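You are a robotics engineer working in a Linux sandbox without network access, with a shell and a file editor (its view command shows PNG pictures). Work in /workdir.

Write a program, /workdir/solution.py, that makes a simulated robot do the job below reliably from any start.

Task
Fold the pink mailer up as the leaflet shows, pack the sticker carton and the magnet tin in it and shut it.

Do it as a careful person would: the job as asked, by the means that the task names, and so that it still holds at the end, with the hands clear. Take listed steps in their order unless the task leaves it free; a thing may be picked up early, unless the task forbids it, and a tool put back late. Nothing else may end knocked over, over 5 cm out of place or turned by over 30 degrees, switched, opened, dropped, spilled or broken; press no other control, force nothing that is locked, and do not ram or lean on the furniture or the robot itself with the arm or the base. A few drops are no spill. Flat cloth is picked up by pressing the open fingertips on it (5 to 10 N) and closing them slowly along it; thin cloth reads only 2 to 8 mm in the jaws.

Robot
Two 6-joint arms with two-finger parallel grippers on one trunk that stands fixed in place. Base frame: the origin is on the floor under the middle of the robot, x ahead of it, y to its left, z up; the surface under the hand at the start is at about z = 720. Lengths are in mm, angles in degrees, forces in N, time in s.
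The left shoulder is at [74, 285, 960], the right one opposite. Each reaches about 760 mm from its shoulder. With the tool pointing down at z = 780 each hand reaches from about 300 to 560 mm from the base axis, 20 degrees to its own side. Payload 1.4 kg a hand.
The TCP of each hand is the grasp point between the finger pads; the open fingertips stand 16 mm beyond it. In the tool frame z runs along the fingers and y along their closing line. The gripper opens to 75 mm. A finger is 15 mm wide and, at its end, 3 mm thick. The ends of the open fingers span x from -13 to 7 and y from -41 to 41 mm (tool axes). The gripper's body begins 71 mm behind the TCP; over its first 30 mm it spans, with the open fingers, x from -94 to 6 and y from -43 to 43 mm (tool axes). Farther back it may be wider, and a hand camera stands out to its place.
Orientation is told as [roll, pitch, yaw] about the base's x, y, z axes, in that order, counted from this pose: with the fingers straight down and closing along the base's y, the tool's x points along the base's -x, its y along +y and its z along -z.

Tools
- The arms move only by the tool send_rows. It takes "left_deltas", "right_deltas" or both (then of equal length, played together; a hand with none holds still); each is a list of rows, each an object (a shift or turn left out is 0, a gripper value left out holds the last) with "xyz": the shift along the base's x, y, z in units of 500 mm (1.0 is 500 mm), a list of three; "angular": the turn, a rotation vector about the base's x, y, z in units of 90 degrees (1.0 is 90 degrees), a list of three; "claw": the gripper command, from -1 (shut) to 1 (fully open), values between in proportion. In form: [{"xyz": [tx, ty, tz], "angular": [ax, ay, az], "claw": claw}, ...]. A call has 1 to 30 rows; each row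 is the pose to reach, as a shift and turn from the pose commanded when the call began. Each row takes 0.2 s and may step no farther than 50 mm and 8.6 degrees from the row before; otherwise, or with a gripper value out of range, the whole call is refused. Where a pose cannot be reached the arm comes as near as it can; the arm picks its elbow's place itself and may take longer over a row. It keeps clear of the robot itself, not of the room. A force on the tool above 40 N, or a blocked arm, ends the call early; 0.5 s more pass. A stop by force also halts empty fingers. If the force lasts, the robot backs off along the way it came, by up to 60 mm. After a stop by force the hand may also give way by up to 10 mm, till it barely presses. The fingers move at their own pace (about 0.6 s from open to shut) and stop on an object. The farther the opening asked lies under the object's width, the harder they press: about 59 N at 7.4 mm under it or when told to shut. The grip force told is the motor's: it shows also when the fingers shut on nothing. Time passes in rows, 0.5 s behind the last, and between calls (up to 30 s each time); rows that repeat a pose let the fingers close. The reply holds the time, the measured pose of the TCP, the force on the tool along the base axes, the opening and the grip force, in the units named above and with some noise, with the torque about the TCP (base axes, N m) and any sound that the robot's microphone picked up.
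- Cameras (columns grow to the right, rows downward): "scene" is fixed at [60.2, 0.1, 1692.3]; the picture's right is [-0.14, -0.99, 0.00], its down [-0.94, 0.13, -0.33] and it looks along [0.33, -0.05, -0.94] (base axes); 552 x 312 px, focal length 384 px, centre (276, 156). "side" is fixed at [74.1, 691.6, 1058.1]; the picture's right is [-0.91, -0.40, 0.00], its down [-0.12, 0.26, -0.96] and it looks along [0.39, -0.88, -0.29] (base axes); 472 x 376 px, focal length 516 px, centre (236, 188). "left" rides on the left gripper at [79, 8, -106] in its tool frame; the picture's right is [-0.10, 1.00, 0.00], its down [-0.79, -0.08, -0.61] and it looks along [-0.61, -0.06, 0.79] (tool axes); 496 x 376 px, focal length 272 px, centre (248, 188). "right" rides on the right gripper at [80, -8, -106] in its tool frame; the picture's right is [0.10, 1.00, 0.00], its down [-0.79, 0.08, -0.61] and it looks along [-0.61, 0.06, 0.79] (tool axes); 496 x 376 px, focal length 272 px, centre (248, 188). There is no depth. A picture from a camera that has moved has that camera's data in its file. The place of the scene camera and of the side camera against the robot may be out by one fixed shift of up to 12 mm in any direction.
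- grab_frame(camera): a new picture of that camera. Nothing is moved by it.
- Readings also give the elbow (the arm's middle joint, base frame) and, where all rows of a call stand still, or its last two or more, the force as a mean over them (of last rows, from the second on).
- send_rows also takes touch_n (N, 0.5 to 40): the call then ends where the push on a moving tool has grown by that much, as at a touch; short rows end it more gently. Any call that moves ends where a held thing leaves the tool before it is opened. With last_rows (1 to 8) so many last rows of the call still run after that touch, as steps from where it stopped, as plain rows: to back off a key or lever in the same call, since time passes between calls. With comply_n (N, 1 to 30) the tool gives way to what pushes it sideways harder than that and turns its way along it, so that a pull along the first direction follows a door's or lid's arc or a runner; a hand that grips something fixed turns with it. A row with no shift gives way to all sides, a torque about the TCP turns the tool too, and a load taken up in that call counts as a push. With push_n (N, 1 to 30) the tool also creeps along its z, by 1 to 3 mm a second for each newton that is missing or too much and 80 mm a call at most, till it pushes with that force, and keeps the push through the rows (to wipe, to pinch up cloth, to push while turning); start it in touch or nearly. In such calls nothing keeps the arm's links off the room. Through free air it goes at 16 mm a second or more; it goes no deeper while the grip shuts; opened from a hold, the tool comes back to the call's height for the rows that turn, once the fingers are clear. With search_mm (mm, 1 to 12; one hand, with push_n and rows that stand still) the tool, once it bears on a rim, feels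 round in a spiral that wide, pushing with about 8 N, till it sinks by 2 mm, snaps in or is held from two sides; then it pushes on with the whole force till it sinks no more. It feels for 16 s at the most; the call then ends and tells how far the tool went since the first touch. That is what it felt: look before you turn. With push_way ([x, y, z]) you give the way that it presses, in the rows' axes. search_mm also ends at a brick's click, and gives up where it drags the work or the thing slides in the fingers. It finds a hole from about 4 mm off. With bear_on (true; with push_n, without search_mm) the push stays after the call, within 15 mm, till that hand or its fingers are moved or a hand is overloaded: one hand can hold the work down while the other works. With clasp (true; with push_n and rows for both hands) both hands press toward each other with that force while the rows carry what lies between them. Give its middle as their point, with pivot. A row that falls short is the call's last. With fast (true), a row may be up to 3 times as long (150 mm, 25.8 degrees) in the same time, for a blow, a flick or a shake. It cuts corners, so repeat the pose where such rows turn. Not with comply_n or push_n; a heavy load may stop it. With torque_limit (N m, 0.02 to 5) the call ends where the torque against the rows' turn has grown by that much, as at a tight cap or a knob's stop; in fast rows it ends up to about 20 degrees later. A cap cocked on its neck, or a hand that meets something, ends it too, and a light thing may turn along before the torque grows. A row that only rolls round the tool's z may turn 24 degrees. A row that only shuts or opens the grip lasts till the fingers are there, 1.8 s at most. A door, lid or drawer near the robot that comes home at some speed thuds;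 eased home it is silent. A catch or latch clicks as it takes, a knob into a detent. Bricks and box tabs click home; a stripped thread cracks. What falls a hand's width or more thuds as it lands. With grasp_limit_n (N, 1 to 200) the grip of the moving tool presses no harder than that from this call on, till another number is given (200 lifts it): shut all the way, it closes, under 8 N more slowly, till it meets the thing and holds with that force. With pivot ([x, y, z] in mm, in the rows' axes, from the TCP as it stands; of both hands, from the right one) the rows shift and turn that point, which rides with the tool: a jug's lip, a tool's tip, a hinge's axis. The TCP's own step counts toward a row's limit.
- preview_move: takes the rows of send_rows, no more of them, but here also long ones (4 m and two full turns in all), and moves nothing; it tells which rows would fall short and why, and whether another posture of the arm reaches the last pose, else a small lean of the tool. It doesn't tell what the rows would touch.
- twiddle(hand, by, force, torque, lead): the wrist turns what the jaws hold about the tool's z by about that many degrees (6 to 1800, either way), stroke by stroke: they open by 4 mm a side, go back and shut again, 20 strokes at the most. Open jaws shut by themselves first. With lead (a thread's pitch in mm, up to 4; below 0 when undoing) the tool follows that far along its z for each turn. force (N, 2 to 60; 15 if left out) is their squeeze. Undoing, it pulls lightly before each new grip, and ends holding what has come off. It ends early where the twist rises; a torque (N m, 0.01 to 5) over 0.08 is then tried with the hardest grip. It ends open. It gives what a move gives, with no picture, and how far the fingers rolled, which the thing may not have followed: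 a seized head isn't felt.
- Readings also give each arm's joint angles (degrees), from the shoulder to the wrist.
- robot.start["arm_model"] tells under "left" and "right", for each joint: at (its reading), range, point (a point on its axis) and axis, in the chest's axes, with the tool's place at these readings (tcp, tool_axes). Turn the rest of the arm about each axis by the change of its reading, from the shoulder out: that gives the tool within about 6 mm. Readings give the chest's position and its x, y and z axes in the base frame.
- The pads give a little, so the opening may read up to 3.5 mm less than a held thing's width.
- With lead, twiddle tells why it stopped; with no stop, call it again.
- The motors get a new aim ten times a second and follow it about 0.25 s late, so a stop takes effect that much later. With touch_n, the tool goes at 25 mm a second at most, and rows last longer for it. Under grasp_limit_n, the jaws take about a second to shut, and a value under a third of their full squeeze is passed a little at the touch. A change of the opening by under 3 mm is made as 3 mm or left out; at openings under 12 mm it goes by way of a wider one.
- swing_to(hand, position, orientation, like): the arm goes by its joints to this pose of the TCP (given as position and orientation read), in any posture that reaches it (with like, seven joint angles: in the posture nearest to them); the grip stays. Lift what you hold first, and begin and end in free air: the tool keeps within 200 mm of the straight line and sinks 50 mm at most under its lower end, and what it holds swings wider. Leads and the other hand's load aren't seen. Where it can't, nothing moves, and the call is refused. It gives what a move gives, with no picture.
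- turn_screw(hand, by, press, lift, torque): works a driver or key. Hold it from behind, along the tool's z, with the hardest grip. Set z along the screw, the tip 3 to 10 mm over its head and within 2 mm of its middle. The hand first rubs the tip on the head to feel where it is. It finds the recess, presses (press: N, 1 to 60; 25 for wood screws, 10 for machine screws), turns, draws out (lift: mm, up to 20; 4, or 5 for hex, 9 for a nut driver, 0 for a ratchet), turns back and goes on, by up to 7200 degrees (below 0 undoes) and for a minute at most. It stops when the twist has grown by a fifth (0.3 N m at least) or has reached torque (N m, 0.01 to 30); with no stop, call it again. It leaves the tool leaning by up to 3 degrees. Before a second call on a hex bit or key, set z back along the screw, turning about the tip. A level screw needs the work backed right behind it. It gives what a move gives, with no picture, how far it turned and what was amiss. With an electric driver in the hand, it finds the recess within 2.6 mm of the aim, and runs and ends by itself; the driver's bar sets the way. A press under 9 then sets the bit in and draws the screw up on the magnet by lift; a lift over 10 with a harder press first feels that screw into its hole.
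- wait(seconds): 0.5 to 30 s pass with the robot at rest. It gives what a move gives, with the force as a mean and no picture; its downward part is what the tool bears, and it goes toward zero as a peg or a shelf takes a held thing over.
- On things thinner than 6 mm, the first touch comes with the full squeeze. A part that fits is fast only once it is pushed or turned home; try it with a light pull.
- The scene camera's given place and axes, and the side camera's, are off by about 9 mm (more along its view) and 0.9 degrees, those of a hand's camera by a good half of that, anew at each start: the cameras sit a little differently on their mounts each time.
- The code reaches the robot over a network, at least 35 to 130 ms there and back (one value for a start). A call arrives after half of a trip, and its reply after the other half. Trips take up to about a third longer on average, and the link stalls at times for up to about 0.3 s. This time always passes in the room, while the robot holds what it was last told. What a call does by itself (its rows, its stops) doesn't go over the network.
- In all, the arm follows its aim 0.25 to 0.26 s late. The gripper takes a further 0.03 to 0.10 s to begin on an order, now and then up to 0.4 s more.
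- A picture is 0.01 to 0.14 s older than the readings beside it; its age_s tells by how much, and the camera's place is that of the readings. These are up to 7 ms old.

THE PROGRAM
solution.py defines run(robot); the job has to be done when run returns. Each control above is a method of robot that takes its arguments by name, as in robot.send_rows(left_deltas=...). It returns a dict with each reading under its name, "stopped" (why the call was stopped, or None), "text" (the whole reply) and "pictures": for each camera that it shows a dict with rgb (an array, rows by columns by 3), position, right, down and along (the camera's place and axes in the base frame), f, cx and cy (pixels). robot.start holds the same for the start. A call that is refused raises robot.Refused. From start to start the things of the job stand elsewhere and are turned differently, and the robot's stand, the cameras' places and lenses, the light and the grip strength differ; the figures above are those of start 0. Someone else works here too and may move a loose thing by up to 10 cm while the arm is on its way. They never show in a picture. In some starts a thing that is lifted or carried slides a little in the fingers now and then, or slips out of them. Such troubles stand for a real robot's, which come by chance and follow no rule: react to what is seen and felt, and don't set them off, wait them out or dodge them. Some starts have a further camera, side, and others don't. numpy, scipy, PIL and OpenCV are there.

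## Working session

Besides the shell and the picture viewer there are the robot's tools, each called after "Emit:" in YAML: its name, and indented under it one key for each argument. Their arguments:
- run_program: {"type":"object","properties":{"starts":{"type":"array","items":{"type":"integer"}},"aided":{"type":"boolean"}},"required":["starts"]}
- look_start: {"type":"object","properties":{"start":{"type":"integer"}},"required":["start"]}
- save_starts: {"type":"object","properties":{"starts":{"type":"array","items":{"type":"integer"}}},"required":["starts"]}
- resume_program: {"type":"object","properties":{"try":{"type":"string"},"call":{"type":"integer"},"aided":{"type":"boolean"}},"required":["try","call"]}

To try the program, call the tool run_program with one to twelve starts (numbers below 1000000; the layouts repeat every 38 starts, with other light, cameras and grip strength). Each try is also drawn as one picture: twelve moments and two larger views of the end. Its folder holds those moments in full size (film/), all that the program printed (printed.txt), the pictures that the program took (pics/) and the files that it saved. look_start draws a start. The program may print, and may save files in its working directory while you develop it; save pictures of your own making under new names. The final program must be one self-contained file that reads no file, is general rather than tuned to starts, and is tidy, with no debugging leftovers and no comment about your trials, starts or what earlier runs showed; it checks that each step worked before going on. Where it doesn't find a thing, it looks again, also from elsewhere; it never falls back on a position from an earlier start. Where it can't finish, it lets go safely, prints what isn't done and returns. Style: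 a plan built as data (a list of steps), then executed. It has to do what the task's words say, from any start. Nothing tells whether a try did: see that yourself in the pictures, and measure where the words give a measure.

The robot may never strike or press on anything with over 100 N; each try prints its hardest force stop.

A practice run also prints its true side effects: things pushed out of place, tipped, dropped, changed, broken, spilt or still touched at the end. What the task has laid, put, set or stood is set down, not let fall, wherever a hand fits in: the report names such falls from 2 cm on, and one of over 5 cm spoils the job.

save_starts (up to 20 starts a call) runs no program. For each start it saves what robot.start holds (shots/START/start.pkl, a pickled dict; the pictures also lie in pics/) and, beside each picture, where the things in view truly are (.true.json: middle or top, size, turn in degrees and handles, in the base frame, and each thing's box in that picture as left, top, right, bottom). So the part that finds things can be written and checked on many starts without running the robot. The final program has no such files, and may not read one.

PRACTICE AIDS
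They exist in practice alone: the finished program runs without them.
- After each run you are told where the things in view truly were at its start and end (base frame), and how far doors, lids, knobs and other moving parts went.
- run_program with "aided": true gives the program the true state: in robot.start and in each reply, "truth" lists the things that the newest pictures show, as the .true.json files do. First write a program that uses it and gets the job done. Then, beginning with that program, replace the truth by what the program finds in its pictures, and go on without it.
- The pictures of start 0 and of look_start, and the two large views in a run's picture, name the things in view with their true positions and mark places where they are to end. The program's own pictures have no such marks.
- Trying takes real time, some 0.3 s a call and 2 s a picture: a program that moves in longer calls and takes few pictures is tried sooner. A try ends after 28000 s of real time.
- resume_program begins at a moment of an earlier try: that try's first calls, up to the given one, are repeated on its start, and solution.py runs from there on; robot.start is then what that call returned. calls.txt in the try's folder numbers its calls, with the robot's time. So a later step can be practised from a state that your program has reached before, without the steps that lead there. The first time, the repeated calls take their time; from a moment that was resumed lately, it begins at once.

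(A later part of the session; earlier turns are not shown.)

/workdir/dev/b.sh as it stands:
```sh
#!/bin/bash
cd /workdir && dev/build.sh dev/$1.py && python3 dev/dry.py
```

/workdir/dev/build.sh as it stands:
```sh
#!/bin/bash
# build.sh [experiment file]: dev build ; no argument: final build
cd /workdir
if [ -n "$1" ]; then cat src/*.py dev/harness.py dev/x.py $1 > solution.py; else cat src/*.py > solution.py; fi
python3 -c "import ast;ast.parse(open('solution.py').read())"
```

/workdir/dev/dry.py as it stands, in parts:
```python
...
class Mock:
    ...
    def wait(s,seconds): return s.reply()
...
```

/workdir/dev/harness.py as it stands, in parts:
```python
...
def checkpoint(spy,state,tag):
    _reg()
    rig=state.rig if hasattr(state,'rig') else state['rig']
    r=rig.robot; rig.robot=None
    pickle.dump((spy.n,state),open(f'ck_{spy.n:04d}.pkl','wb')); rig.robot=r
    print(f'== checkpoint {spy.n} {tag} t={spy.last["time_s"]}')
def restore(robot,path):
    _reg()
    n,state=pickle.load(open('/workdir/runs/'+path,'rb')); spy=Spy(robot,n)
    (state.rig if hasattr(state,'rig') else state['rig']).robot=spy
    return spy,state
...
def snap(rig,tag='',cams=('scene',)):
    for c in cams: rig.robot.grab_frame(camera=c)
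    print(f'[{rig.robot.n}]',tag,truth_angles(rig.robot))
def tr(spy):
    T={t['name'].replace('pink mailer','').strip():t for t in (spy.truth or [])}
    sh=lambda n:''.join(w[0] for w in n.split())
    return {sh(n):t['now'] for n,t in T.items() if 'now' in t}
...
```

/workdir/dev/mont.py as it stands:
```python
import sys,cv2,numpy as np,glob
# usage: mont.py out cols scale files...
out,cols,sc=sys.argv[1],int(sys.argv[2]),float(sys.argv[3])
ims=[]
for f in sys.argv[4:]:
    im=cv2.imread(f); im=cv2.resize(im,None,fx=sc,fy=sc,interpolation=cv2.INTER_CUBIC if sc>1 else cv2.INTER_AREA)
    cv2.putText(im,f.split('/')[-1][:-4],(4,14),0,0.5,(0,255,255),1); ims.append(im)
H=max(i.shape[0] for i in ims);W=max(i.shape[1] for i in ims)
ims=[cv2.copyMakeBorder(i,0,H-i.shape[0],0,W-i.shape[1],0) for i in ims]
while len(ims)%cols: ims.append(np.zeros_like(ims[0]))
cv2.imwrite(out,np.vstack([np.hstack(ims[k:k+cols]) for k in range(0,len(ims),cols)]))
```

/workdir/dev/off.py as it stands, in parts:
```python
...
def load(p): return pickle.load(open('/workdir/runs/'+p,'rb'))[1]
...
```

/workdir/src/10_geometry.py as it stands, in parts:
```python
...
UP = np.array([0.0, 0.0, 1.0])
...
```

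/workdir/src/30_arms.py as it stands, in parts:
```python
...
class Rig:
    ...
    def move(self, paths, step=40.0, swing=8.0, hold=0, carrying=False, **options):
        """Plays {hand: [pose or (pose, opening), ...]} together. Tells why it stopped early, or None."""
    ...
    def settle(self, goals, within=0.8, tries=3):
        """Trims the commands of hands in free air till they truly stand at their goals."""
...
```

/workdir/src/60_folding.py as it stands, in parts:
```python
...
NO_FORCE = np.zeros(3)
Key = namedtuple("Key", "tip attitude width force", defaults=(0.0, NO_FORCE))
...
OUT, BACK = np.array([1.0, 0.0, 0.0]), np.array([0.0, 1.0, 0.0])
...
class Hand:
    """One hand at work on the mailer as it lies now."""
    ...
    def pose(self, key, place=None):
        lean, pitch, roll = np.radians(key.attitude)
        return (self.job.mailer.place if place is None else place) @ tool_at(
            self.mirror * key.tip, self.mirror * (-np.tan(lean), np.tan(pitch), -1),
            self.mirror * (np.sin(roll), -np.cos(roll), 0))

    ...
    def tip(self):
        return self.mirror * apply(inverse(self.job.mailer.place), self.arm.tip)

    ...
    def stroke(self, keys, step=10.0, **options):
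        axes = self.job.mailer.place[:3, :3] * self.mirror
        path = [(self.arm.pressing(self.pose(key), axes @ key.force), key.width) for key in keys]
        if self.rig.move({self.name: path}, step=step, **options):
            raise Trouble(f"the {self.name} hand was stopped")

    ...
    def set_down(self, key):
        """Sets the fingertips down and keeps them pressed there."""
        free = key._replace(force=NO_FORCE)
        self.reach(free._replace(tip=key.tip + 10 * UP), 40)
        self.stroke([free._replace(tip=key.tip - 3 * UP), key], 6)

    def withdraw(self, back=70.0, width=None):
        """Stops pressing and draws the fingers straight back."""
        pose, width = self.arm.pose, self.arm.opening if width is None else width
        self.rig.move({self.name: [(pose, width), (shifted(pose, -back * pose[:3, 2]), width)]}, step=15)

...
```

```bash
cd /workdir; python3 - <<'E'
import json,glob
for f in sorted(glob.glob('shots/19/pics/*scene*.true.json')):
    for t in json.load(open(f)) if isinstance(json.load(open(f)),list) else json.load(open(f)).get('things'):
        if any(k in t['name'] for k in ('right inner','right wall top','right outer','tuck','inside','right lid wing')) or t['name'] in('pink mailer','pink mailer lid'): print(t)
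E
```

```text
{'name': 'pink mailer', 'centre': [436.0, -38.0, 721.0], 'size': [186.0, 113.0, 3.0], 'yaw': -84.0, 'tilt': 0, 'foot_top_z': [720.0, 723.0], 'box': [236, 171, 302, 231]}
{'name': 'pink mailer inside', 'top': [440.0, -37.0, 723.0], 'size': [142.0, 86.0], 'yaw': -84.0}
{'name': 'pink mailer right outer wall', 'centre': [450.0, -160.0, 721.0], 'moves': 'turns', 'axis': [-0.99, -0.11, 0.0], 'pivot': [446.0, -130.0, 721.0], 'now': -0.0, 'shut_open': [90.0, 0.0], 'box': [281, 204, 317, 242]}
{'name': 'pink mailer right inner wall', 'centre': [457.0, -225.0, 721.0], 'handles': [[459.0, -246.0, 721.0]], 'moves': 'turns', 'axis': [-0.99, -0.11, 0.0], 'pivot': [454.0, -196.0, 721.0], 'now': 0.0, 'shut_open': [90.0, 0.0], 'box': [298, 216, 331, 253]}
{'name': 'pink mailer lid', 'centre': [605.0, -19.0, 721.0], 'moves': 'turns', 'axis': [0.11, -0.99, 0.0], 'pivot': [551.0, -25.0, 721.0], 'now': 0.0, 'shut_open': [90.0, 0.0], 'box': [271, 137, 329, 188]}
```

```bash
cd /workdir; cat > dev/e25.py <<'E'
def run(robot):
    spy,job=restore(robot,'048_start19/ck_0287.pkl'); rig=job.rig; snap(rig)
    L,R=Hand(job,'left'),Hand(job,'right')
    def p(tag):
        t=tr(spy); print(spy.n,tag,'R',R.tip,'w',R.arm.width,'F',R.push,{k:round(t.get(k,0),1) for k in('row','rwt','riw')})
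    for g in (15,8,4):
        rig.move({'right':[(R.arm.aim,0.5)]},hold=4,grasp_limit_n=g); p(g)
    rig.move({'right':[(R.arm.aim,24)]},hold=2,grasp_limit_n=200); p('open')
    R.withdraw(75,75); p('out')
    R.stroke([Key(np.array([50,0,85]),(0,0,0),0),Key(np.array([50,30,12]),(0,15,0),0)]); snap(rig,'',('right',)); p('view')
    R.stroke([Key(np.array([50,20,75]),(0,15,0),0),Key(np.array([60,10,75]),(-10,5,-60),0)]); snap(rig,'',('right',)); p('view')
    spy.wait(seconds=10); p('waited')
E
dev/b.sh e25
```

```text
dry ok t=14 []!! hands close -21 call 295
```

Emit:
resume_program:
  try: "048_start19"
  call: 287
  aided: true

```text
start 19: the program ran to its end; ended at 455 s after 11 calls; force stops 0; side effects: order box left back ear is still touched; picture: runs/049_start19/film.png
truly, at the start (base frame, mm): pink mailer middle [436.0, -38.0, 721.0], turned -84.0 degrees; sticker carton middle [576.0, 327.0, 728.0], turned -65.0 degrees; pink mailer inside top [440.0, -37.0, 723.0], turned -84.0 degrees; magnet tin middle [585.0, -243.0, 728.0], turned -157.0 degrees; pink mailer left front ear middle [339.0, 67.0, 721.0], turned to -0.0 degrees (shut 90.0, open 0.0); pink mailer left inner wall middle [415.0, 149.0, 721.0], turned to 0.0 degrees (shut 90.0, open 0.0); pink mailer left wall top middle [418.0, 117.0, 721.0], turned to 0.0 degrees (shut 90.0, open 0.0); pink mailer left outer wall middle [422.0, 85.0, 721.0], turned to -0.0 degrees (shut 90.0, open 0.0); pink mailer front wall middle [351.0, -47.0, 721.0], turned to -0.0 degrees (shut 90.0, open 0.0); pink mailer left back ear middle [507.0, 86.0, 721.0], turned to 0.0 degrees (shut 90.0, open 0.0); pink mailer back wall middle [521.0, -28.0, 721.0], turned to -0.0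 degrees (shut 90.0, open 0.0); pink mailer left lid wing middle [594.0, 85.0, 721.0], turned to 0.0 degrees (shut 90.0, open 0.0); pink mailer right front ear middle [365.0, -161.0, 721.0], turned to 0.0 degrees (shut 90.0, open 0.0); pink mailer right outer wall middle [450.0, -160.0, 721.0], turned to -0.0 degrees (shut 90.0, open 0.0); pink mailer right inner wall middle [457.0, -225.0, 721.0], turned to 0.0 degrees (shut 90.0, open 0.0); pink mailer lid middle [605.0, -19.0, 721.0], turned to 0.0 degrees (shut 90.0, open 0.0)
truly, at the end (base frame, mm): pink mailer middle [421.0, 7.0, 722.0], turned -96.0 degrees; sticker carton middle [576.0, 327.0, 728.0], turned -65.0 degrees; pink mailer inside top [425.0, 6.0, 723.0], turned -96.0 degrees; magnet tin middle [585.0, -243.0, 728.0], turned -157.0 degrees; pink mailer left back ear middle [462.0, 92.0, 751.0], turned to 91.4 degrees (shut 90.0, open 0.0); pink mailer left outer wall middle [433.0, 129.0, 722.0], turned to 0.2 degrees (shut 90.0, open 0.0); pink mailer right wall top middle [412.0, -83.0, 782.0], turned to 69.7 degrees (shut 90.0, open 0.0); pink mailer left front ear middle [396.0, 100.0, 751.0], turned to 88.5 degrees (shut 90.0, open 0.0); pink mailer right inner wall middle [412.0, -79.0, 754.0], turned to 108.2 degrees (shut 90.0, open 0.0); pink mailer left wall top middle [436.0, 162.0, 722.0], turned to 0.1 degrees (shut 90.0, open 0.0); pink mailer right outer wall middle [412.0, -86.0, 751.0], turned to 89.8 degrees (shut 90.0, open 0.0); pink mailer right back ear middle [445.0, -86.0, 751.0], turned to 89.5 degrees (shut 90.0, open 0.0); pink mailer right front ear middle [379.0, -80.0, 751.0], turned to 89.5 degrees (shut 90.0, open 0.0); pink mailer right lid wing middle [503.0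, -106.0, 825.0], turned to 0.0 degrees (shut 90.0, open 0.0); pink mailer back wall middle [478.0, 1.0, 751.0], turned to 87.3 degrees (shut 90.0, open 0.0); pink mailer lid middle [512.0, -2.0, 825.0], turned to -34.0 degrees (shut 90.0, open 0.0)
truly, parts that move: pink mailer left front ear turns from 90 (shut) to 0 (open) degrees: -0 at the start, -0 to 88.5 on the way, 88.5 at the end; pink mailer left inner wall turns from 90 (shut) to 0 (open) degrees: 0 at the start, 0 to 0 on the way, -0 at the end; pink mailer left wall top turns from 90 (shut) to 0 (open) degrees: 0 at the start, 0 to 0.1 on the way, 0.1 at the end; pink mailer left outer wall turns from 90 (shut) to 0 (open) degrees: -0 at the start, -0 to 0.2 on the way, 0.2 at the end; pink mailer front wall turns from 90 (shut) to 0 (open) degrees: -0 at the start, -0 to 86 on the way, 86 at the end; pink mailer left back ear turns from 90 (shut) to 0 (open) degrees: 0 at the start, 0 to 91.4 on the way, 91.4 at the end; pink mailer back wall turns from 90 (shut) to 0 (open) degrees: -0 at the start, -0 to 87.3 on the way, 87.3 at the end; pink mailer left lid wing turns from 90 (shut) to 0 (open) degrees: 0 at the start, 0 to 0 on the way, 0 at the end
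[288]  box [421.0, 7.0, 721.0] yaw -95.0 tilt 0 bw=87 fw=86 lbe=91 lfe=88 liw=-0 low=0 lwt=0 rbe=90 rfe=90 riw=110 row=90 rwt=70
289 15 R [88.2 -1.8  7. ] w 8.9 F [0.7 0.2 1. ] {'row': 90.0, 'rwt': 70.1, 'riw': 110.0}
290 8 R [88.3 -1.7  7. ] w 9.2 F [0.7 0.2 1.1] {'row': 90.0, 'rwt': 70.1, 'riw': 109.9}
291 4 R [88.3 -1.7  7. ] w 9.2 F [0.7 0.2 1.1] {'row': 90.0, 'rwt': 70.1, 'riw': 109.9}
292 open R [88.5 -2.3  6.4] w 24.1 F [0.7 0.1 1.4] {'row': 89.8, 'rwt': 69.5, 'riw': 109.2}
293 out R [ 90.4 -17.9  76.2] w 75.1 F [ 0.1 -0.   1.2] {'row': 89.8, 'rwt': 69.5, 'riw': 109.2}
[295]  box [421.0, 7.0, 722.0] yaw -95.0 tilt 0 bw=87 fw=86 lbe=91 lfe=88 liw=-0 low=0 lwt=0 rbe=90 rfe=90 riw=109 row=90 rwt=70
295 view R [48.4 32.3 17.2] w 0.0 F [-0.2  0.4 -2.3] {'row': 89.8, 'rwt': 69.5, 'riw': 109.1}
[297]  box [421.0, 7.0, 722.0] yaw -96.0 tilt 0 bw=87 lbe=91 lfe=88 low=0 lwt=0 l=-34 rbe=90 rfe=90 riw=109 rlw=0 row=90 rwt=70
297 view R [58.1 11.2 76.4] w 0.0 F [-0.  -0.3 -0.1] {'row': 89.8, 'rwt': 69.5, 'riw': 108.9}
298 waited R [58.1 11.2 76.4] w 0.0 F [-0.  -0.3 -0.1] {'row': 89.8, 'rwt': 69.7, 'riw': 108.2}
```

```bash
cd /workdir; python3 dev/mont.py v/a.png 2 1.6 $(ls runs/049_start19/pics/*_right.png)
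```

```text
(no output)
```

View /workdir/v/a.png

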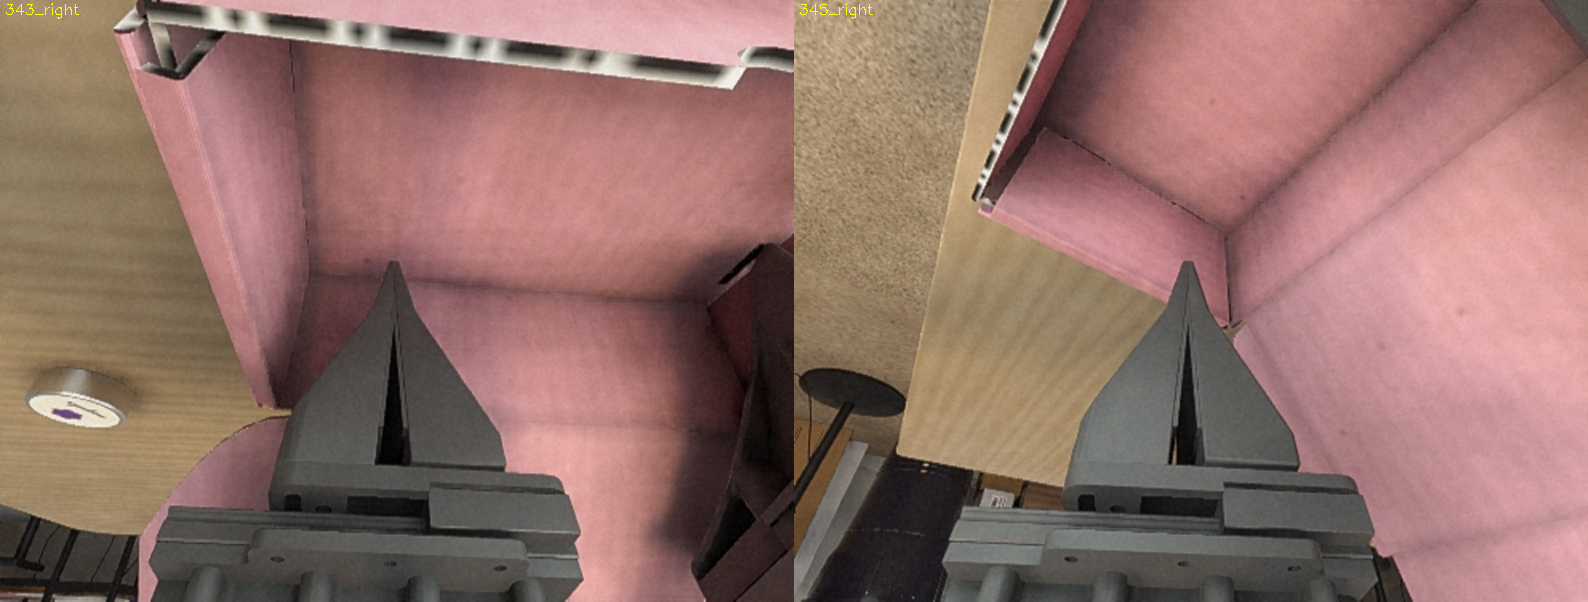

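```bash
cd /workdir; cat > dev/e26.py <<'E'
def run(robot):
    spy,job=restore(robot,'048_start19/ck_0287.pkl'); rig=job.rig; snap(rig)
    L,R=Hand(job,'left'),Hand(job,'right')
    def p(tag):
        t=tr(spy); print(spy.n,tag,'R',R.tip,'w',R.arm.width,'F',R.push,R.arm.force,{k:round(t.get(k,0),1) for k in('row','rwt','riw')})
    rig.move({'right':[(R.arm.aim,24)]},hold=2); p('open'); print(repr(spy.last['text'][-420:]),[k for k in spy.last if not k.startswith(('left','right'))])
    R.withdraw(75); 
    k=Key(np.array([86.5,0,64]),(-3,12,0),0,-8*UP)
    R.stroke([k._replace(tip=k.tip+12*UP,force=NO_FORCE)],hold=2); rig.settle({'right':R.pose(k._replace(tip=k.tip+12*UP))}); p('over')
    for f in (6,14,22,28,33,37):
        R.stroke([k._replace(force=-f*UP)]); p(f)
    R.withdraw(30); p('off')
E
dev/b.sh e26
```

```text
dry ok t=11 []
```

Emit:
resume_program:
  try: "048_start19"
  call: 287
  aided: true

```text
start 19: the program ran to its end; ended at 444 s after 13 calls; force stops 0; side effects: order box left back ear is still touched; order box lid is still touched; picture: runs/050_start19/film.png
truly, at the start (base frame, mm): pink mailer middle [436.0, -38.0, 721.0], turned -84.0 degrees; sticker carton middle [576.0, 327.0, 728.0], turned -65.0 degrees; pink mailer inside top [440.0, -37.0, 723.0], turned -84.0 degrees; magnet tin middle [585.0, -243.0, 728.0], turned -157.0 degrees; pink mailer left front ear middle [339.0, 67.0, 721.0], turned to -0.0 degrees (shut 90.0, open 0.0); pink mailer left inner wall middle [415.0, 149.0, 721.0], turned to 0.0 degrees (shut 90.0, open 0.0); pink mailer left wall top middle [418.0, 117.0, 721.0], turned to 0.0 degrees (shut 90.0, open 0.0); pink mailer left outer wall middle [422.0, 85.0, 721.0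], turned to -0.0 degrees (shut 90.0, open 0.0); pink mailer front wall middle [351.0, -47.0, 721.0], turned to -0.0 degrees (shut 90.0, open 0.0); pink mailer left back ear middle [507.0, 86.0, 721.0], turned to 0.0 degrees (shut 90.0, open 0.0); pink mailer back wall middle [521.0, -28.0, 721.0], turned to -0.0 degrees (shut 90.0, open 0.0); pink mailer left lid wing middle [594.0, 85.0, 721.0], turned to 0.0 degrees (shut 90.0, open 0.0); pink mailer right front ear middle [365.0, -161.0, 721.0], turned to 0.0 degrees (shut 90.0, open 0.0); pink mailer right outer wall middle [450.0, -160.0, 721.0], turned to -0.0 degrees (shut 90.0, open 0.0); pink mailer right inner wall middle [457.0, -225.0, 721.0], turned to 0.0 degrees (shut 90.0, open 0.0); pink mailer lid middle [605.0, -19.0, 721.0], turned to 0.0 degrees (shut 90.0, open 0.0)
truly, at the end (base frame, mm): pink mailer middle [421.0, 7.0, 722.0], turned -96.0 degrees; sticker carton middle [576.0, 327.0, 728.0], turned -65.0 degrees; pink mailer inside top [425.0, 6.0, 723.0], turned -96.0 degrees; magnet tin middle [585.0, -243.0, 728.0], turned -157.0 degrees; pink mailer left back ear middle [462.0, 92.0, 751.0], turned to 91.4 degrees (shut 90.0, open 0.0); pink mailer right wall top middle [412.0, -83.0, 782.0], turned to 69.8 degrees (shut 90.0, open 0.0); pink mailer left outer wall middle [432.0, 129.0, 722.0], turned to 0.2 degrees (shut 90.0, open 0.0); pink mailer left front ear middle [396.0, 100.0, 751.0], turned to 88.5 degrees (shut 90.0, open 0.0); pink mailer right inner wall middle [412.0, -79.0, 754.0], turned to 108.3 degrees (shut 90.0, open 0.0); pink mailer right front ear middle [379.0, -80.0, 751.0], turned to 89.5 degrees (shut 90.0, open 0.0); pink mailer right outer wall middle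 [412.0, -86.0, 751.0], turned to 89.8 degrees (shut 90.0, open 0.0); pink mailer left wall top middle [436.0, 162.0, 722.0], turned to 0.1 degrees (shut 90.0, open 0.0); pink mailer back wall middle [478.0, 1.0, 751.0], turned to 87.2 degrees (shut 90.0, open 0.0); pink mailer left inner wall middle [439.0, 194.0, 722.0], turned to -0.0 degrees (shut 90.0, open 0.0); pink mailer right lid wing middle [502.0, -105.0, 826.0], turned to 0.0 degrees (shut 90.0, open 0.0); pink mailer left lid wing middle [522.0, 101.0, 826.0], turned to -0.3 degrees (shut 90.0, open 0.0)
truly, parts that move: pink mailer left front ear turns from 90 (shut) to 0 (open) degrees: -0 at the start, -0 to 88.5 on the way, 88.5 at the end; pink mailer left inner wall turns from 90 (shut) to 0 (open) degrees: 0 at the start, 0 to 0 on the way, -0 at the end; pink mailer left wall top turns from 90 (shut) to 0 (open) degrees: 0 at the start, 0 to 0.1 on the way, 0.1 at the end; pink mailer left outer wall turns from 90 (shut) to 0 (open) degrees: -0 at the start, -0 to 0.2 on the way, 0.2 at the end; pink mailer front wall turns from 90 (shut) to 0 (open) degrees: -0 at the start, -0 to 86 on the way, 86 at the end; pink mailer left back ear turns from 90 (shut) to 0 (open) degrees: 0 at the start, 0 to 91.4 on the way, 91.4 at the end; pink mailer back wall turns from 90 (shut) to 0 (open) degrees: -0 at the start, -0 to 87.2 on the way, 87.2 at the end; pink mailer left lid wing turns from 90 (shut) to 0 (open) degrees: 0 at the start, -0.3 to 0 on the way, -0.3 at the end
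[288]  box [421.0, 7.0, 721.0] yaw -95.0 tilt 0 bw=87 fw=86 lbe=91 lfe=88 liw=-0 llw=-0 low=0 lwt=0 rfe=90 riw=110 row=90 rwt=70
289 open R [89.6 -3.   6.7] w 24.4 F [0.5 0.2 1.3] [1.1 1.4 0. ] {'row': 89.8, 'rwt': 69.6, 'riw': 109.0}
"]\nright_ft_force: [1.1, 1.4, 0.0]\nright_mean force: [1.8, 1.47, -0.75]\nright_torque: [0.03, 0.03, -0.04]\nright_width: 24.4\nright_grip_force: 0.1\nright_joint angles: [31.6, 46.1, 0.0, 95.4, 30.2, 98.5, 36.3]\nright_elbow: [238.8, -190.1, 1143.1]\nright joints allow a turn about the tool's z of: [80.0, -160.0]\nchest position: [-0.2, 0.2, 960.0]\nchest axes: [[1.0, 0.0, 0.0003], [0.0, 1.0, -0.0001], [-0.0003, 0.0001, 1.0]]" ['stopped', 'text', 'time_s', 'chest position', 'chest axes', 'truth', 'pictures']
293 over R [86.  -0.4 75.4] w 0.0 F [ 0.3  0.2 -0.3] [-1.1 -0.4  0.1] {'row': 89.8, 'rwt': 69.6, 'riw': 108.8}
294 6 R [90.8 -5.6 60.9] w 0.0 F [-0.1  0.4 -4.9] [-0.5  0.   5.2] {'row': 89.8, 'rwt': 69.6, 'riw': 108.7}
295 14 R [90.1 -6.7 60.2] w 0.0 F [  0.    0.2 -12.7] [ 2.2  0.6 13.5] {'row': 89.8, 'rwt': 69.7, 'riw': 108.6}
296 22 R [90.3 -7.7 58.8] w 0.0 F [  0.2   0.1 -20.7] [-1.6 -1.2 20.2] {'row': 89.8, 'rwt': 69.8, 'riw': 108.5}
297 28 R [92.3 -9.2 57.1] w 0.0 F [  0.3  -0.2 -25.8] [ 1.  -0.1 24.8] {'row': 89.8, 'rwt': 69.8, 'riw': 108.4}
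298 33 R [ 93.4 -11.   52.9] w 0.0 F [  0.5  -0.6 -29.2] [-0.3 -1.3 28.5] {'row': 89.8, 'rwt': 69.9, 'riw': 108.3}
299 37 R [ 94.1 -10.8  52.9] w 0.0 F [  0.6  -0.8 -33.4] [ 1.5 -0.1 33. ] {'row': 89.8, 'rwt': 69.9, 'riw': 108.3}
300 off R [ 94.  -17.   77.9] w 0.0 F [-0.1 -0.1  2. ] [-0.4  0.2 -2.3] {'row': 89.8, 'rwt': 69.8, 'riw': 108.3}
```

```bash
cd /workdir; python3 - <<'E'
import cv2,glob,numpy as np
a=cv2.imread('runs/049_start19/pics/345_right.png')[65:160,140:285]
b=cv2.imread(sorted(glob.glob('runs/047_start19/pics/*_right.png'))[-1])
a=cv2.resize(a,None,fx=8,fy=8,interpolation=cv2.INTER_CUBIC); a=cv2.normalize(a,None,0,255,cv2.NORM_MINMAX)
cv2.imwrite('v/a.png',a)
E
```

```text
(no output)
```

View /workdir/v/a.png

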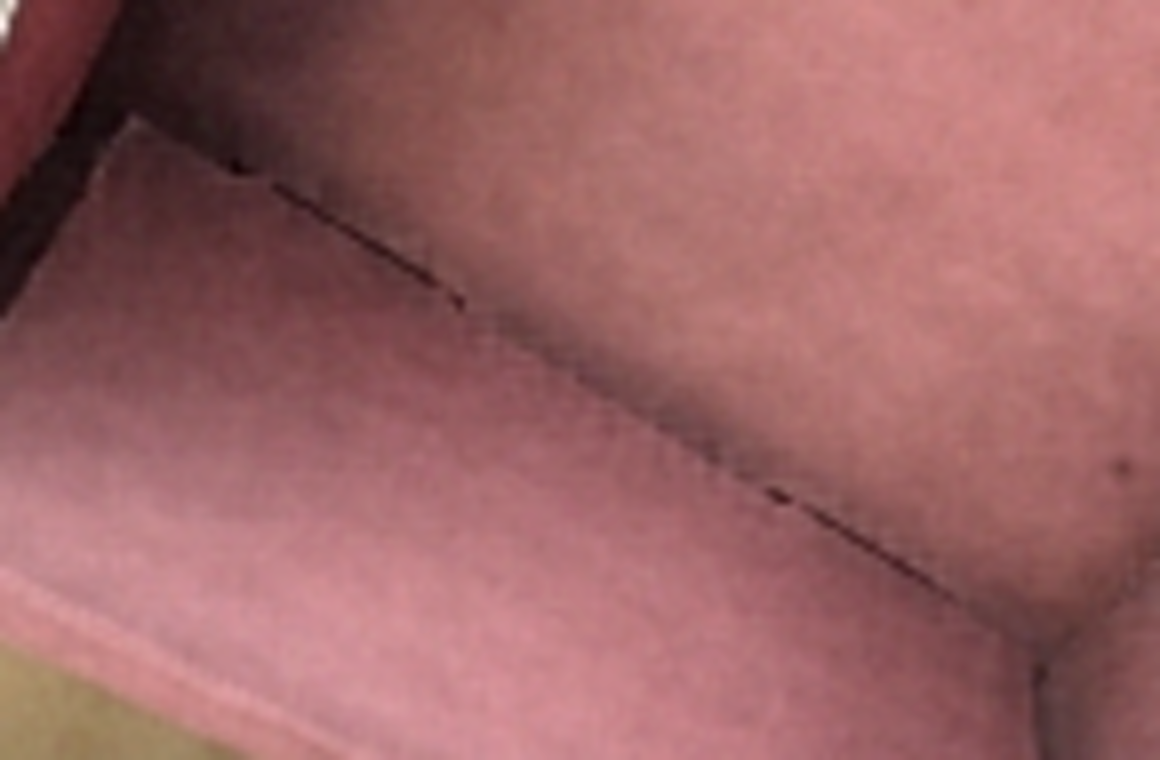

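```bash
cd /workdir; cat > dev/e27.py <<'E'
def run(robot):
    spy,job=restore(robot,'048_start19/ck_0287.pkl'); rig=job.rig; snap(rig)
    L,R=Hand(job,'left'),Hand(job,'right')
    def p(tag):
        t=tr(spy); print(spy.n,tag,'R',R.tip,'w',R.arm.width,'g',spy.last['right_grip_force'],'F',R.push,{k:round(t.get(k,0),1) for k in('row','rwt','riw')})
    rig.move({'right':[(R.arm.aim,15)]},hold=2); p('open')
    for g in (3,5,7,9,12,16):
        rig.move({'right':[(R.arm.aim,0.5)]},hold=8,grasp_limit_n=g); p(g)
    rig.move({'right':[(R.arm.aim,24)]},hold=2,grasp_limit_n=200); p('open')
    if tr(spy).get('rwt',0)>80: return
    k=Key(np.array([96,0,7]),(0,12,0),24)
    for f in (1,3,5,7,9,11):
        R.stroke([k._replace(force=f*OUT)],hold=3); p(f)
E
dev/b.sh e27
```

```text
dry ok t=25 []
```

Emit:
resume_program:
  try: "048_start19"
  call: 287
  aided: true

```text
start 19: the program ran to its end; ended at 456 s after 15 calls; force stops 0; side effects: order box is still touched; order box left back ear is still touched; order box right inner is still touched; picture: runs/051_start19/film.png
truly, at the start (base frame, mm): pink mailer middle [436.0, -38.0, 721.0], turned -84.0 degrees; sticker carton middle [576.0, 327.0, 728.0], turned -65.0 degrees; pink mailer inside top [440.0, -37.0, 723.0], turned -84.0 degrees; magnet tin middle [585.0, -243.0, 728.0], turned -157.0 degrees; pink mailer left front ear middle [339.0, 67.0, 721.0], turned to -0.0 degrees (shut 90.0, open 0.0); pink mailer left inner wall middle [415.0, 149.0, 721.0], turned to 0.0 degrees (shut 90.0, open 0.0); pink mailer left wall top middle [418.0, 117.0, 721.0], turned to 0.0 degrees (shut 90.0, open 0.0); pink mailer left outer wall middle [422.0, 85.0, 721.0], turned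 to -0.0 degrees (shut 90.0, open 0.0); pink mailer front wall middle [351.0, -47.0, 721.0], turned to -0.0 degrees (shut 90.0, open 0.0); pink mailer left back ear middle [507.0, 86.0, 721.0], turned to 0.0 degrees (shut 90.0, open 0.0); pink mailer back wall middle [521.0, -28.0, 721.0], turned to -0.0 degrees (shut 90.0, open 0.0); pink mailer left lid wing middle [594.0, 85.0, 721.0], turned to 0.0 degrees (shut 90.0, open 0.0); pink mailer right front ear middle [365.0, -161.0, 721.0], turned to 0.0 degrees (shut 90.0, open 0.0); pink mailer right outer wall middle [450.0, -160.0, 721.0], turned to -0.0 degrees (shut 90.0, open 0.0); pink mailer right inner wall middle [457.0, -225.0, 721.0], turned to 0.0 degrees (shut 90.0, open 0.0); pink mailer lid middle [605.0, -19.0, 721.0], turned to 0.0 degrees (shut 90.0, open 0.0)
truly, at the end (base frame, mm): pink mailer middle [420.0, -10.0, 722.0], turned -93.0 degrees; sticker carton middle [576.0, 327.0, 728.0], turned -65.0 degrees; pink mailer inside top [424.0, -10.0, 723.0], turned -93.0 degrees; magnet tin middle [585.0, -243.0, 728.0], turned -157.0 degrees; pink mailer right outer wall middle [416.0, -103.0, 751.0], turned to 89.7 degrees (shut 90.0, open 0.0); pink mailer right inner wall middle [416.0, -96.0, 753.0], turned to 102.8 degrees (shut 90.0, open 0.0); pink mailer left back ear middle [458.0, 80.0, 751.0], turned to 87.2 degrees (shut 90.0, open 0.0); pink mailer right front ear middle [382.0, -98.0, 751.0], turned to 89.5 degrees (shut 90.0, open 0.0); pink mailer right wall top middle [416.0, -100.0, 781.0], turned to 77.5 degrees (shut 90.0, open 0.0); pink mailer left outer wall middle [427.0, 113.0, 722.0], turned to 0.2 degrees (shut 90.0, open 0.0); pink mailer left front ear middle [392.0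, 83.0, 751.0], turned to 88.4 degrees (shut 90.0, open 0.0); pink mailer left wall top middle [428.0, 146.0, 722.0], turned to 0.1 degrees (shut 90.0, open 0.0); pink mailer left inner wall middle [430.0, 178.0, 722.0], turned to -0.0 degrees (shut 90.0, open 0.0); pink mailer back wall middle [478.0, -13.0, 751.0], turned to 87.6 degrees (shut 90.0, open 0.0); pink mailer front wall middle [362.0, -7.0, 751.0], turned to 86.0 degrees (shut 90.0, open 0.0); pink mailer left lid wing middle [517.0, 89.0, 826.0], turned to -0.3 degrees (shut 90.0, open 0.0)
truly, parts that move: pink mailer left front ear turns from 90 (shut) to 0 (open) degrees: -0 at the start, -0 to 88.5 on the way, 88.4 at the end; pink mailer left inner wall turns from 90 (shut) to 0 (open) degrees: 0 at the start, 0 to 0 on the way, -0 at the end; pink mailer left wall top turns from 90 (shut) to 0 (open) degrees: 0 at the start, 0 to 0.1 on the way, 0.1 at the end; pink mailer left outer wall turns from 90 (shut) to 0 (open) degrees: -0 at the start, -0 to 0.2 on the way, 0.2 at the end; pink mailer front wall turns from 90 (shut) to 0 (open) degrees: -0 at the start, -0 to 86 on the way, 86 at the end; pink mailer left back ear turns from 90 (shut) to 0 (open) degrees: 0 at the start, 0 to 91.3 on the way, 87.2 at the end; pink mailer back wall turns from 90 (shut) to 0 (open) degrees: -0 at the start, -0 to 87.6 on the way, 87.6 at the end; pink mailer left lid wing turns from 90 (shut) to 0 (open) degrees: 0 at the start, -0.3 to 0 on the way, -0.3 at the end
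[288]  box [421.0, 7.0, 721.0] yaw -95.0 tilt 0 bw=87 fw=86 lbe=91 lfe=88 liw=-0 llw=-0 low=0 lwt=0 rfe=90 riw=110 row=90 rwt=70
289 open R [89.7 -3.   6.7] w 15.2 g 0.1 F [0.5 0.2 1.3] {'row': 89.8, 'rwt': 69.6, 'riw': 109.0}
290 3 R [88.3 -2.   7.3] w 10.4 g 6.5 F [0.6 0.2 0.9] {'row': 89.9, 'rwt': 69.3, 'riw': 109.4}
291 5 R [88.4 -2.   7.3] w 10.0 g 5.4 F [0.6 0.2 0.9] {'row': 89.9, 'rwt': 69.3, 'riw': 109.5}
292 7 R [88.4 -2.   7.3] w 10.0 g 5.2 F [0.6 0.2 0.9] {'row': 89.9, 'rwt': 69.3, 'riw': 109.6}
293 9 R [88.8 -2.   7.3] w 8.9 g 26.3 F [0.5 0.2 0.8] {'row': 90.0, 'rwt': 70.1, 'riw': 110.0}
294 12 R [89.  -2.   7.2] w 8.9 g 26.3 F [0.5 0.2 0.9] {'row': 90.0, 'rwt': 70.1, 'riw': 110.0}
295 16 R [89.  -2.   7.2] w 8.9 g 26.1 F [0.5 0.2 0.9] {'row': 90.0, 'rwt': 70.1, 'riw': 110.0}
296 open R [89.3 -2.1  7.2] w 23.7 g 0.1 F [0.4 0.2 0.8] {'row': 89.8, 'rwt': 69.6, 'riw': 109.0}
297 1 R [95.8 -1.7  5.1] w 23.7 g 0.9 F [0.9 0.1 0.4] {'row': 89.9, 'rwt': 69.4, 'riw': 109.1}
298 3 R [97.  -1.9  5.2] w 24.1 g 1.7 F [2.8 0.  0.6] {'row': 89.9, 'rwt': 69.4, 'riw': 109.1}
299 5 R [103.   -1.4   5.1] w 24.1 g 1.9 F [ 4.1 -0.1  0.2] {'row': 89.9, 'rwt': 72.7, 'riw': 107.4}
300 7 R [107.3  -0.5   5.3] w 24.1 g 2.1 F [ 5.3 -0.3 -0.2] {'row': 89.8, 'rwt': 75.0, 'riw': 105.2}
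301 9 R [112.2   0.3   5.2] w 24.4 g 2.7 F [ 6.4 -0.6 -0.4] {'row': 89.7, 'rwt': 76.4, 'riw': 103.8}
302 11 R [116.7   0.7   5. ] w 24.4 g 3.9 F [ 7.8 -0.9 -0.4] {'row': 89.7, 'rwt': 77.4, 'riw': 102.9}
```

```bash
cd /workdir
cat > dev/e28.py <<'E'
def run(robot):
    spy,job=restore(robot,'048_start19/ck_0287.pkl'); rig=job.rig; snap(rig)
    L,R=Hand(job,'left'),Hand(job,'right')
    def p(tag):
        t=tr(spy); print(spy.n,tag,'R',R.tip,'w',R.arm.width,'g',spy.last['right_grip_force'],'F',R.push,{k:round(t.get(k,0),1) for k in('row','rwt','riw')})
    def k(z,w,f=0): return Key(np.array([89.5,0,z]),(0,12,0),w,-f*UP)
    rig.move({'right':[(R.arm.aim,18)]},hold=2); p('open')
    R.stroke([k(17,18)]); p('up')
    rig.move({'right':[(R.arm.aim,7.3)]},hold=2); p('shut')
    for f in (8,14,20,26):
        R.stroke([k(8,7.3,f)]); p(f)
        if R.tip[2]<6: break
    R.stroke([k(R.tip[2],7.3)]); rig.move({'right':[(R.arm.aim,20)]},hold=2); p('open')
    R.withdraw(70); p('out')
    t=Key(np.array([88.5,0,63]),(0,12,0),0,-20*UP); R.set_down(t); p('top'); R.withdraw(30); p('off')
    checkpoint(spy,job,'locked')
E
dev/b.sh e28
```

```text
dry ok t=15 []
```

Emit:
resume_program:
  try: "048_start19"
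  call: 287
  aided: true

```text
start 19: the program ran to its end; ended at 451 s after 16 calls; force stops 0; side effects: order box is still touched; order box left back ear is still touched; order box lid is still touched; picture: runs/052_start19/film.png
truly, at the start (base frame, mm): pink mailer middle [436.0, -38.0, 721.0], turned -84.0 degrees; sticker carton middle [576.0, 327.0, 728.0], turned -65.0 degrees; pink mailer inside top [440.0, -37.0, 723.0], turned -84.0 degrees; magnet tin middle [585.0, -243.0, 728.0], turned -157.0 degrees; pink mailer left front ear middle [339.0, 67.0, 721.0], turned to -0.0 degrees (shut 90.0, open 0.0); pink mailer left inner wall middle [415.0, 149.0, 721.0], turned to 0.0 degrees (shut 90.0, open 0.0); pink mailer left wall top middle [418.0, 117.0, 721.0], turned to 0.0 degrees (shut 90.0, open 0.0); pink mailer left outer wall middle [422.0, 85.0, 721.0], turned to -0.0 degrees (shut 90.0, open 0.0); pink mailer front wall middle [351.0, -47.0, 721.0], turned to -0.0 degrees (shut 90.0, open 0.0); pink mailer left back ear middle [507.0, 86.0, 721.0], turned to 0.0 degrees (shut 90.0, open 0.0); pink mailer back wall middle [521.0, -28.0, 721.0], turned to -0.0 degrees (shut 90.0, open 0.0); pink mailer left lid wing middle [594.0, 85.0, 721.0], turned to 0.0 degrees (shut 90.0, open 0.0); pink mailer right front ear middle [365.0, -161.0, 721.0], turned to 0.0 degrees (shut 90.0, open 0.0); pink mailer right outer wall middle [450.0, -160.0, 721.0], turned to -0.0 degrees (shut 90.0, open 0.0); pink mailer right inner wall middle [457.0, -225.0, 721.0], turned to 0.0 degrees (shut 90.0, open 0.0); pink mailer lid middle [605.0, -19.0, 721.0], turned to 0.0 degrees (shut 90.0, open 0.0)
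truly, at the end (base frame, mm): pink mailer middle [421.0, 6.0, 722.0], turned -95.0 degrees; sticker carton middle [576.0, 327.0, 728.0], turned -65.0 degrees; pink mailer inside top [425.0, 5.0, 723.0], turned -95.0 degrees; magnet tin middle [585.0, -243.0, 728.0], turned -157.0 degrees; pink mailer left back ear middle [462.0, 92.0, 751.0], turned to 91.2 degrees (shut 90.0, open 0.0); pink mailer left outer wall middle [432.0, 128.0, 722.0], turned to 0.2 degrees (shut 90.0, open 0.0); pink mailer right wall top middle [412.0, -84.0, 781.0], turned to 86.8 degrees (shut 90.0, open 0.0); pink mailer left front ear middle [397.0, 99.0, 751.0], turned to 88.5 degrees (shut 90.0, open 0.0); pink mailer left wall top middle [436.0, 161.0, 722.0], turned to 0.1 degrees (shut 90.0, open 0.0); pink mailer right inner wall middle [413.0, -80.0, 752.0], turned to 92.5 degrees (shut 90.0, open 0.0); pink mailer right outer wall middle [412.0, -87.0, 751.0], turned to 89.5 degrees (shut 90.0, open 0.0); pink mailer right front ear middle [380.0, -81.0, 751.0], turned to 89.5 degrees (shut 90.0, open 0.0); pink mailer back wall middle [478.0, 0.0, 751.0], turned to 87.5 degrees (shut 90.0, open 0.0); pink mailer left inner wall middle [439.0, 193.0, 722.0], turned to -0.0 degrees (shut 90.0, open 0.0); pink mailer right lid wing middle [502.0, -106.0, 826.0], turned to 0.0 degrees (shut 90.0, open 0.0); pink mailer left lid wing middle [522.0, 100.0, 826.0], turned to -0.3 degrees (shut 90.0, open 0.0)
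truly, parts that move: pink mailer left front ear turns from 90 (shut) to 0 (open) degrees: -0 at the start, -0 to 88.5 on the way, 88.5 at the end; pink mailer left inner wall turns from 90 (shut) to 0 (open) degrees: 0 at the start, 0 to 0 on the way, -0 at the end; pink mailer left wall top turns from 90 (shut) to 0 (open) degrees: 0 at the start, 0 to 0.1 on the way, 0.1 at the end; pink mailer left outer wall turns from 90 (shut) to 0 (open) degrees: -0 at the start, -0 to 0.2 on the way, 0.2 at the end; pink mailer front wall turns from 90 (shut) to 0 (open) degrees: -0 at the start, -0 to 88.2 on the way, 88.2 at the end; pink mailer left back ear turns from 90 (shut) to 0 (open) degrees: 0 at the start, 0 to 91.3 on the way, 91.2 at the end; pink mailer back wall turns from 90 (shut) to 0 (open) degrees: -0 at the start, -0 to 87.5 on the way, 87.5 at the end; pink mailer left lid wing turns from 90 (shut) to 0 (open) degrees: 0 at the start, -0.3 to 0 on the way, -0.3 at the end
[288]  box [421.0, 7.0, 721.0] yaw -95.0 tilt 0 bw=87 fw=86 lbe=91 lfe=88 liw=-0 llw=-0 low=0 lwt=0 rfe=90 riw=110 row=90 rwt=70
289 open R [89.7 -3.   6.7] w 18.1 g 0.1 F [0.5 0.2 1.3] {'row': 89.8, 'rwt': 69.6, 'riw': 109.0}
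290 up R [89.7 -3.5 13.3] w 18.1 g 0.0 F [0.5 0.2 1.8] {'row': 89.8, 'rwt': 69.6, 'riw': 108.9}
291 shut R [88.7 -2.8 13.5] w 8.9 g 13.7 F [0.7 0.1 1.9] {'row': 89.9, 'rwt': 70.6, 'riw': 109.5}
292 8 R [88.2 -4.3 12.1] w 8.9 g 13.3 F [ 0.1  0.8 -9.8] {'row': 89.9, 'rwt': 70.8, 'riw': 109.3}
293 14 R [89.8 -3.6 10.9] w 9.2 g 13.8 F [ -0.    0.6 -15.5] {'row': 89.7, 'rwt': 77.2, 'riw': 103.0}
   [294] ['heard: click, click']
294 20 R [89.8 -4.5  9.2] w 9.2 g 14.5 F [  0.1   0.4 -20.8] {'row': 89.7, 'rwt': 80.3, 'riw': 100.0}
295 26 R [89.5 -5.4 -0.8] w 9.2 g 14.7 F [  0.9  -0.6 -21.5] {'row': 89.7, 'rwt': 81.1, 'riw': 99.3}
297 open R [88.4 -1.9  1.7] w 20.0 g 0.0 F [ 0.2  0.5 -1.1] {'row': 89.6, 'rwt': 81.1, 'riw': 98.1}
298 out R [ 89.5 -17.   66. ] w 20.0 g 0.1 F [ 0.3 -0.2  2. ] {'row': 89.6, 'rwt': 81.1, 'riw': 98.1}
302 top R [88.6 -2.8 58.7] w 0.0 g 43.0 F [  0.4  -0.2 -18.1] {'row': 90.0, 'rwt': 87.9, 'riw': 92.5}
303 off R [ 90.9 -10.   85.4] w 0.0 g 43.3 F [-0.1  0.1  1. ] {'row': 89.5, 'rwt': 86.8, 'riw': 92.5}
== checkpoint 303 locked t=451.4
```

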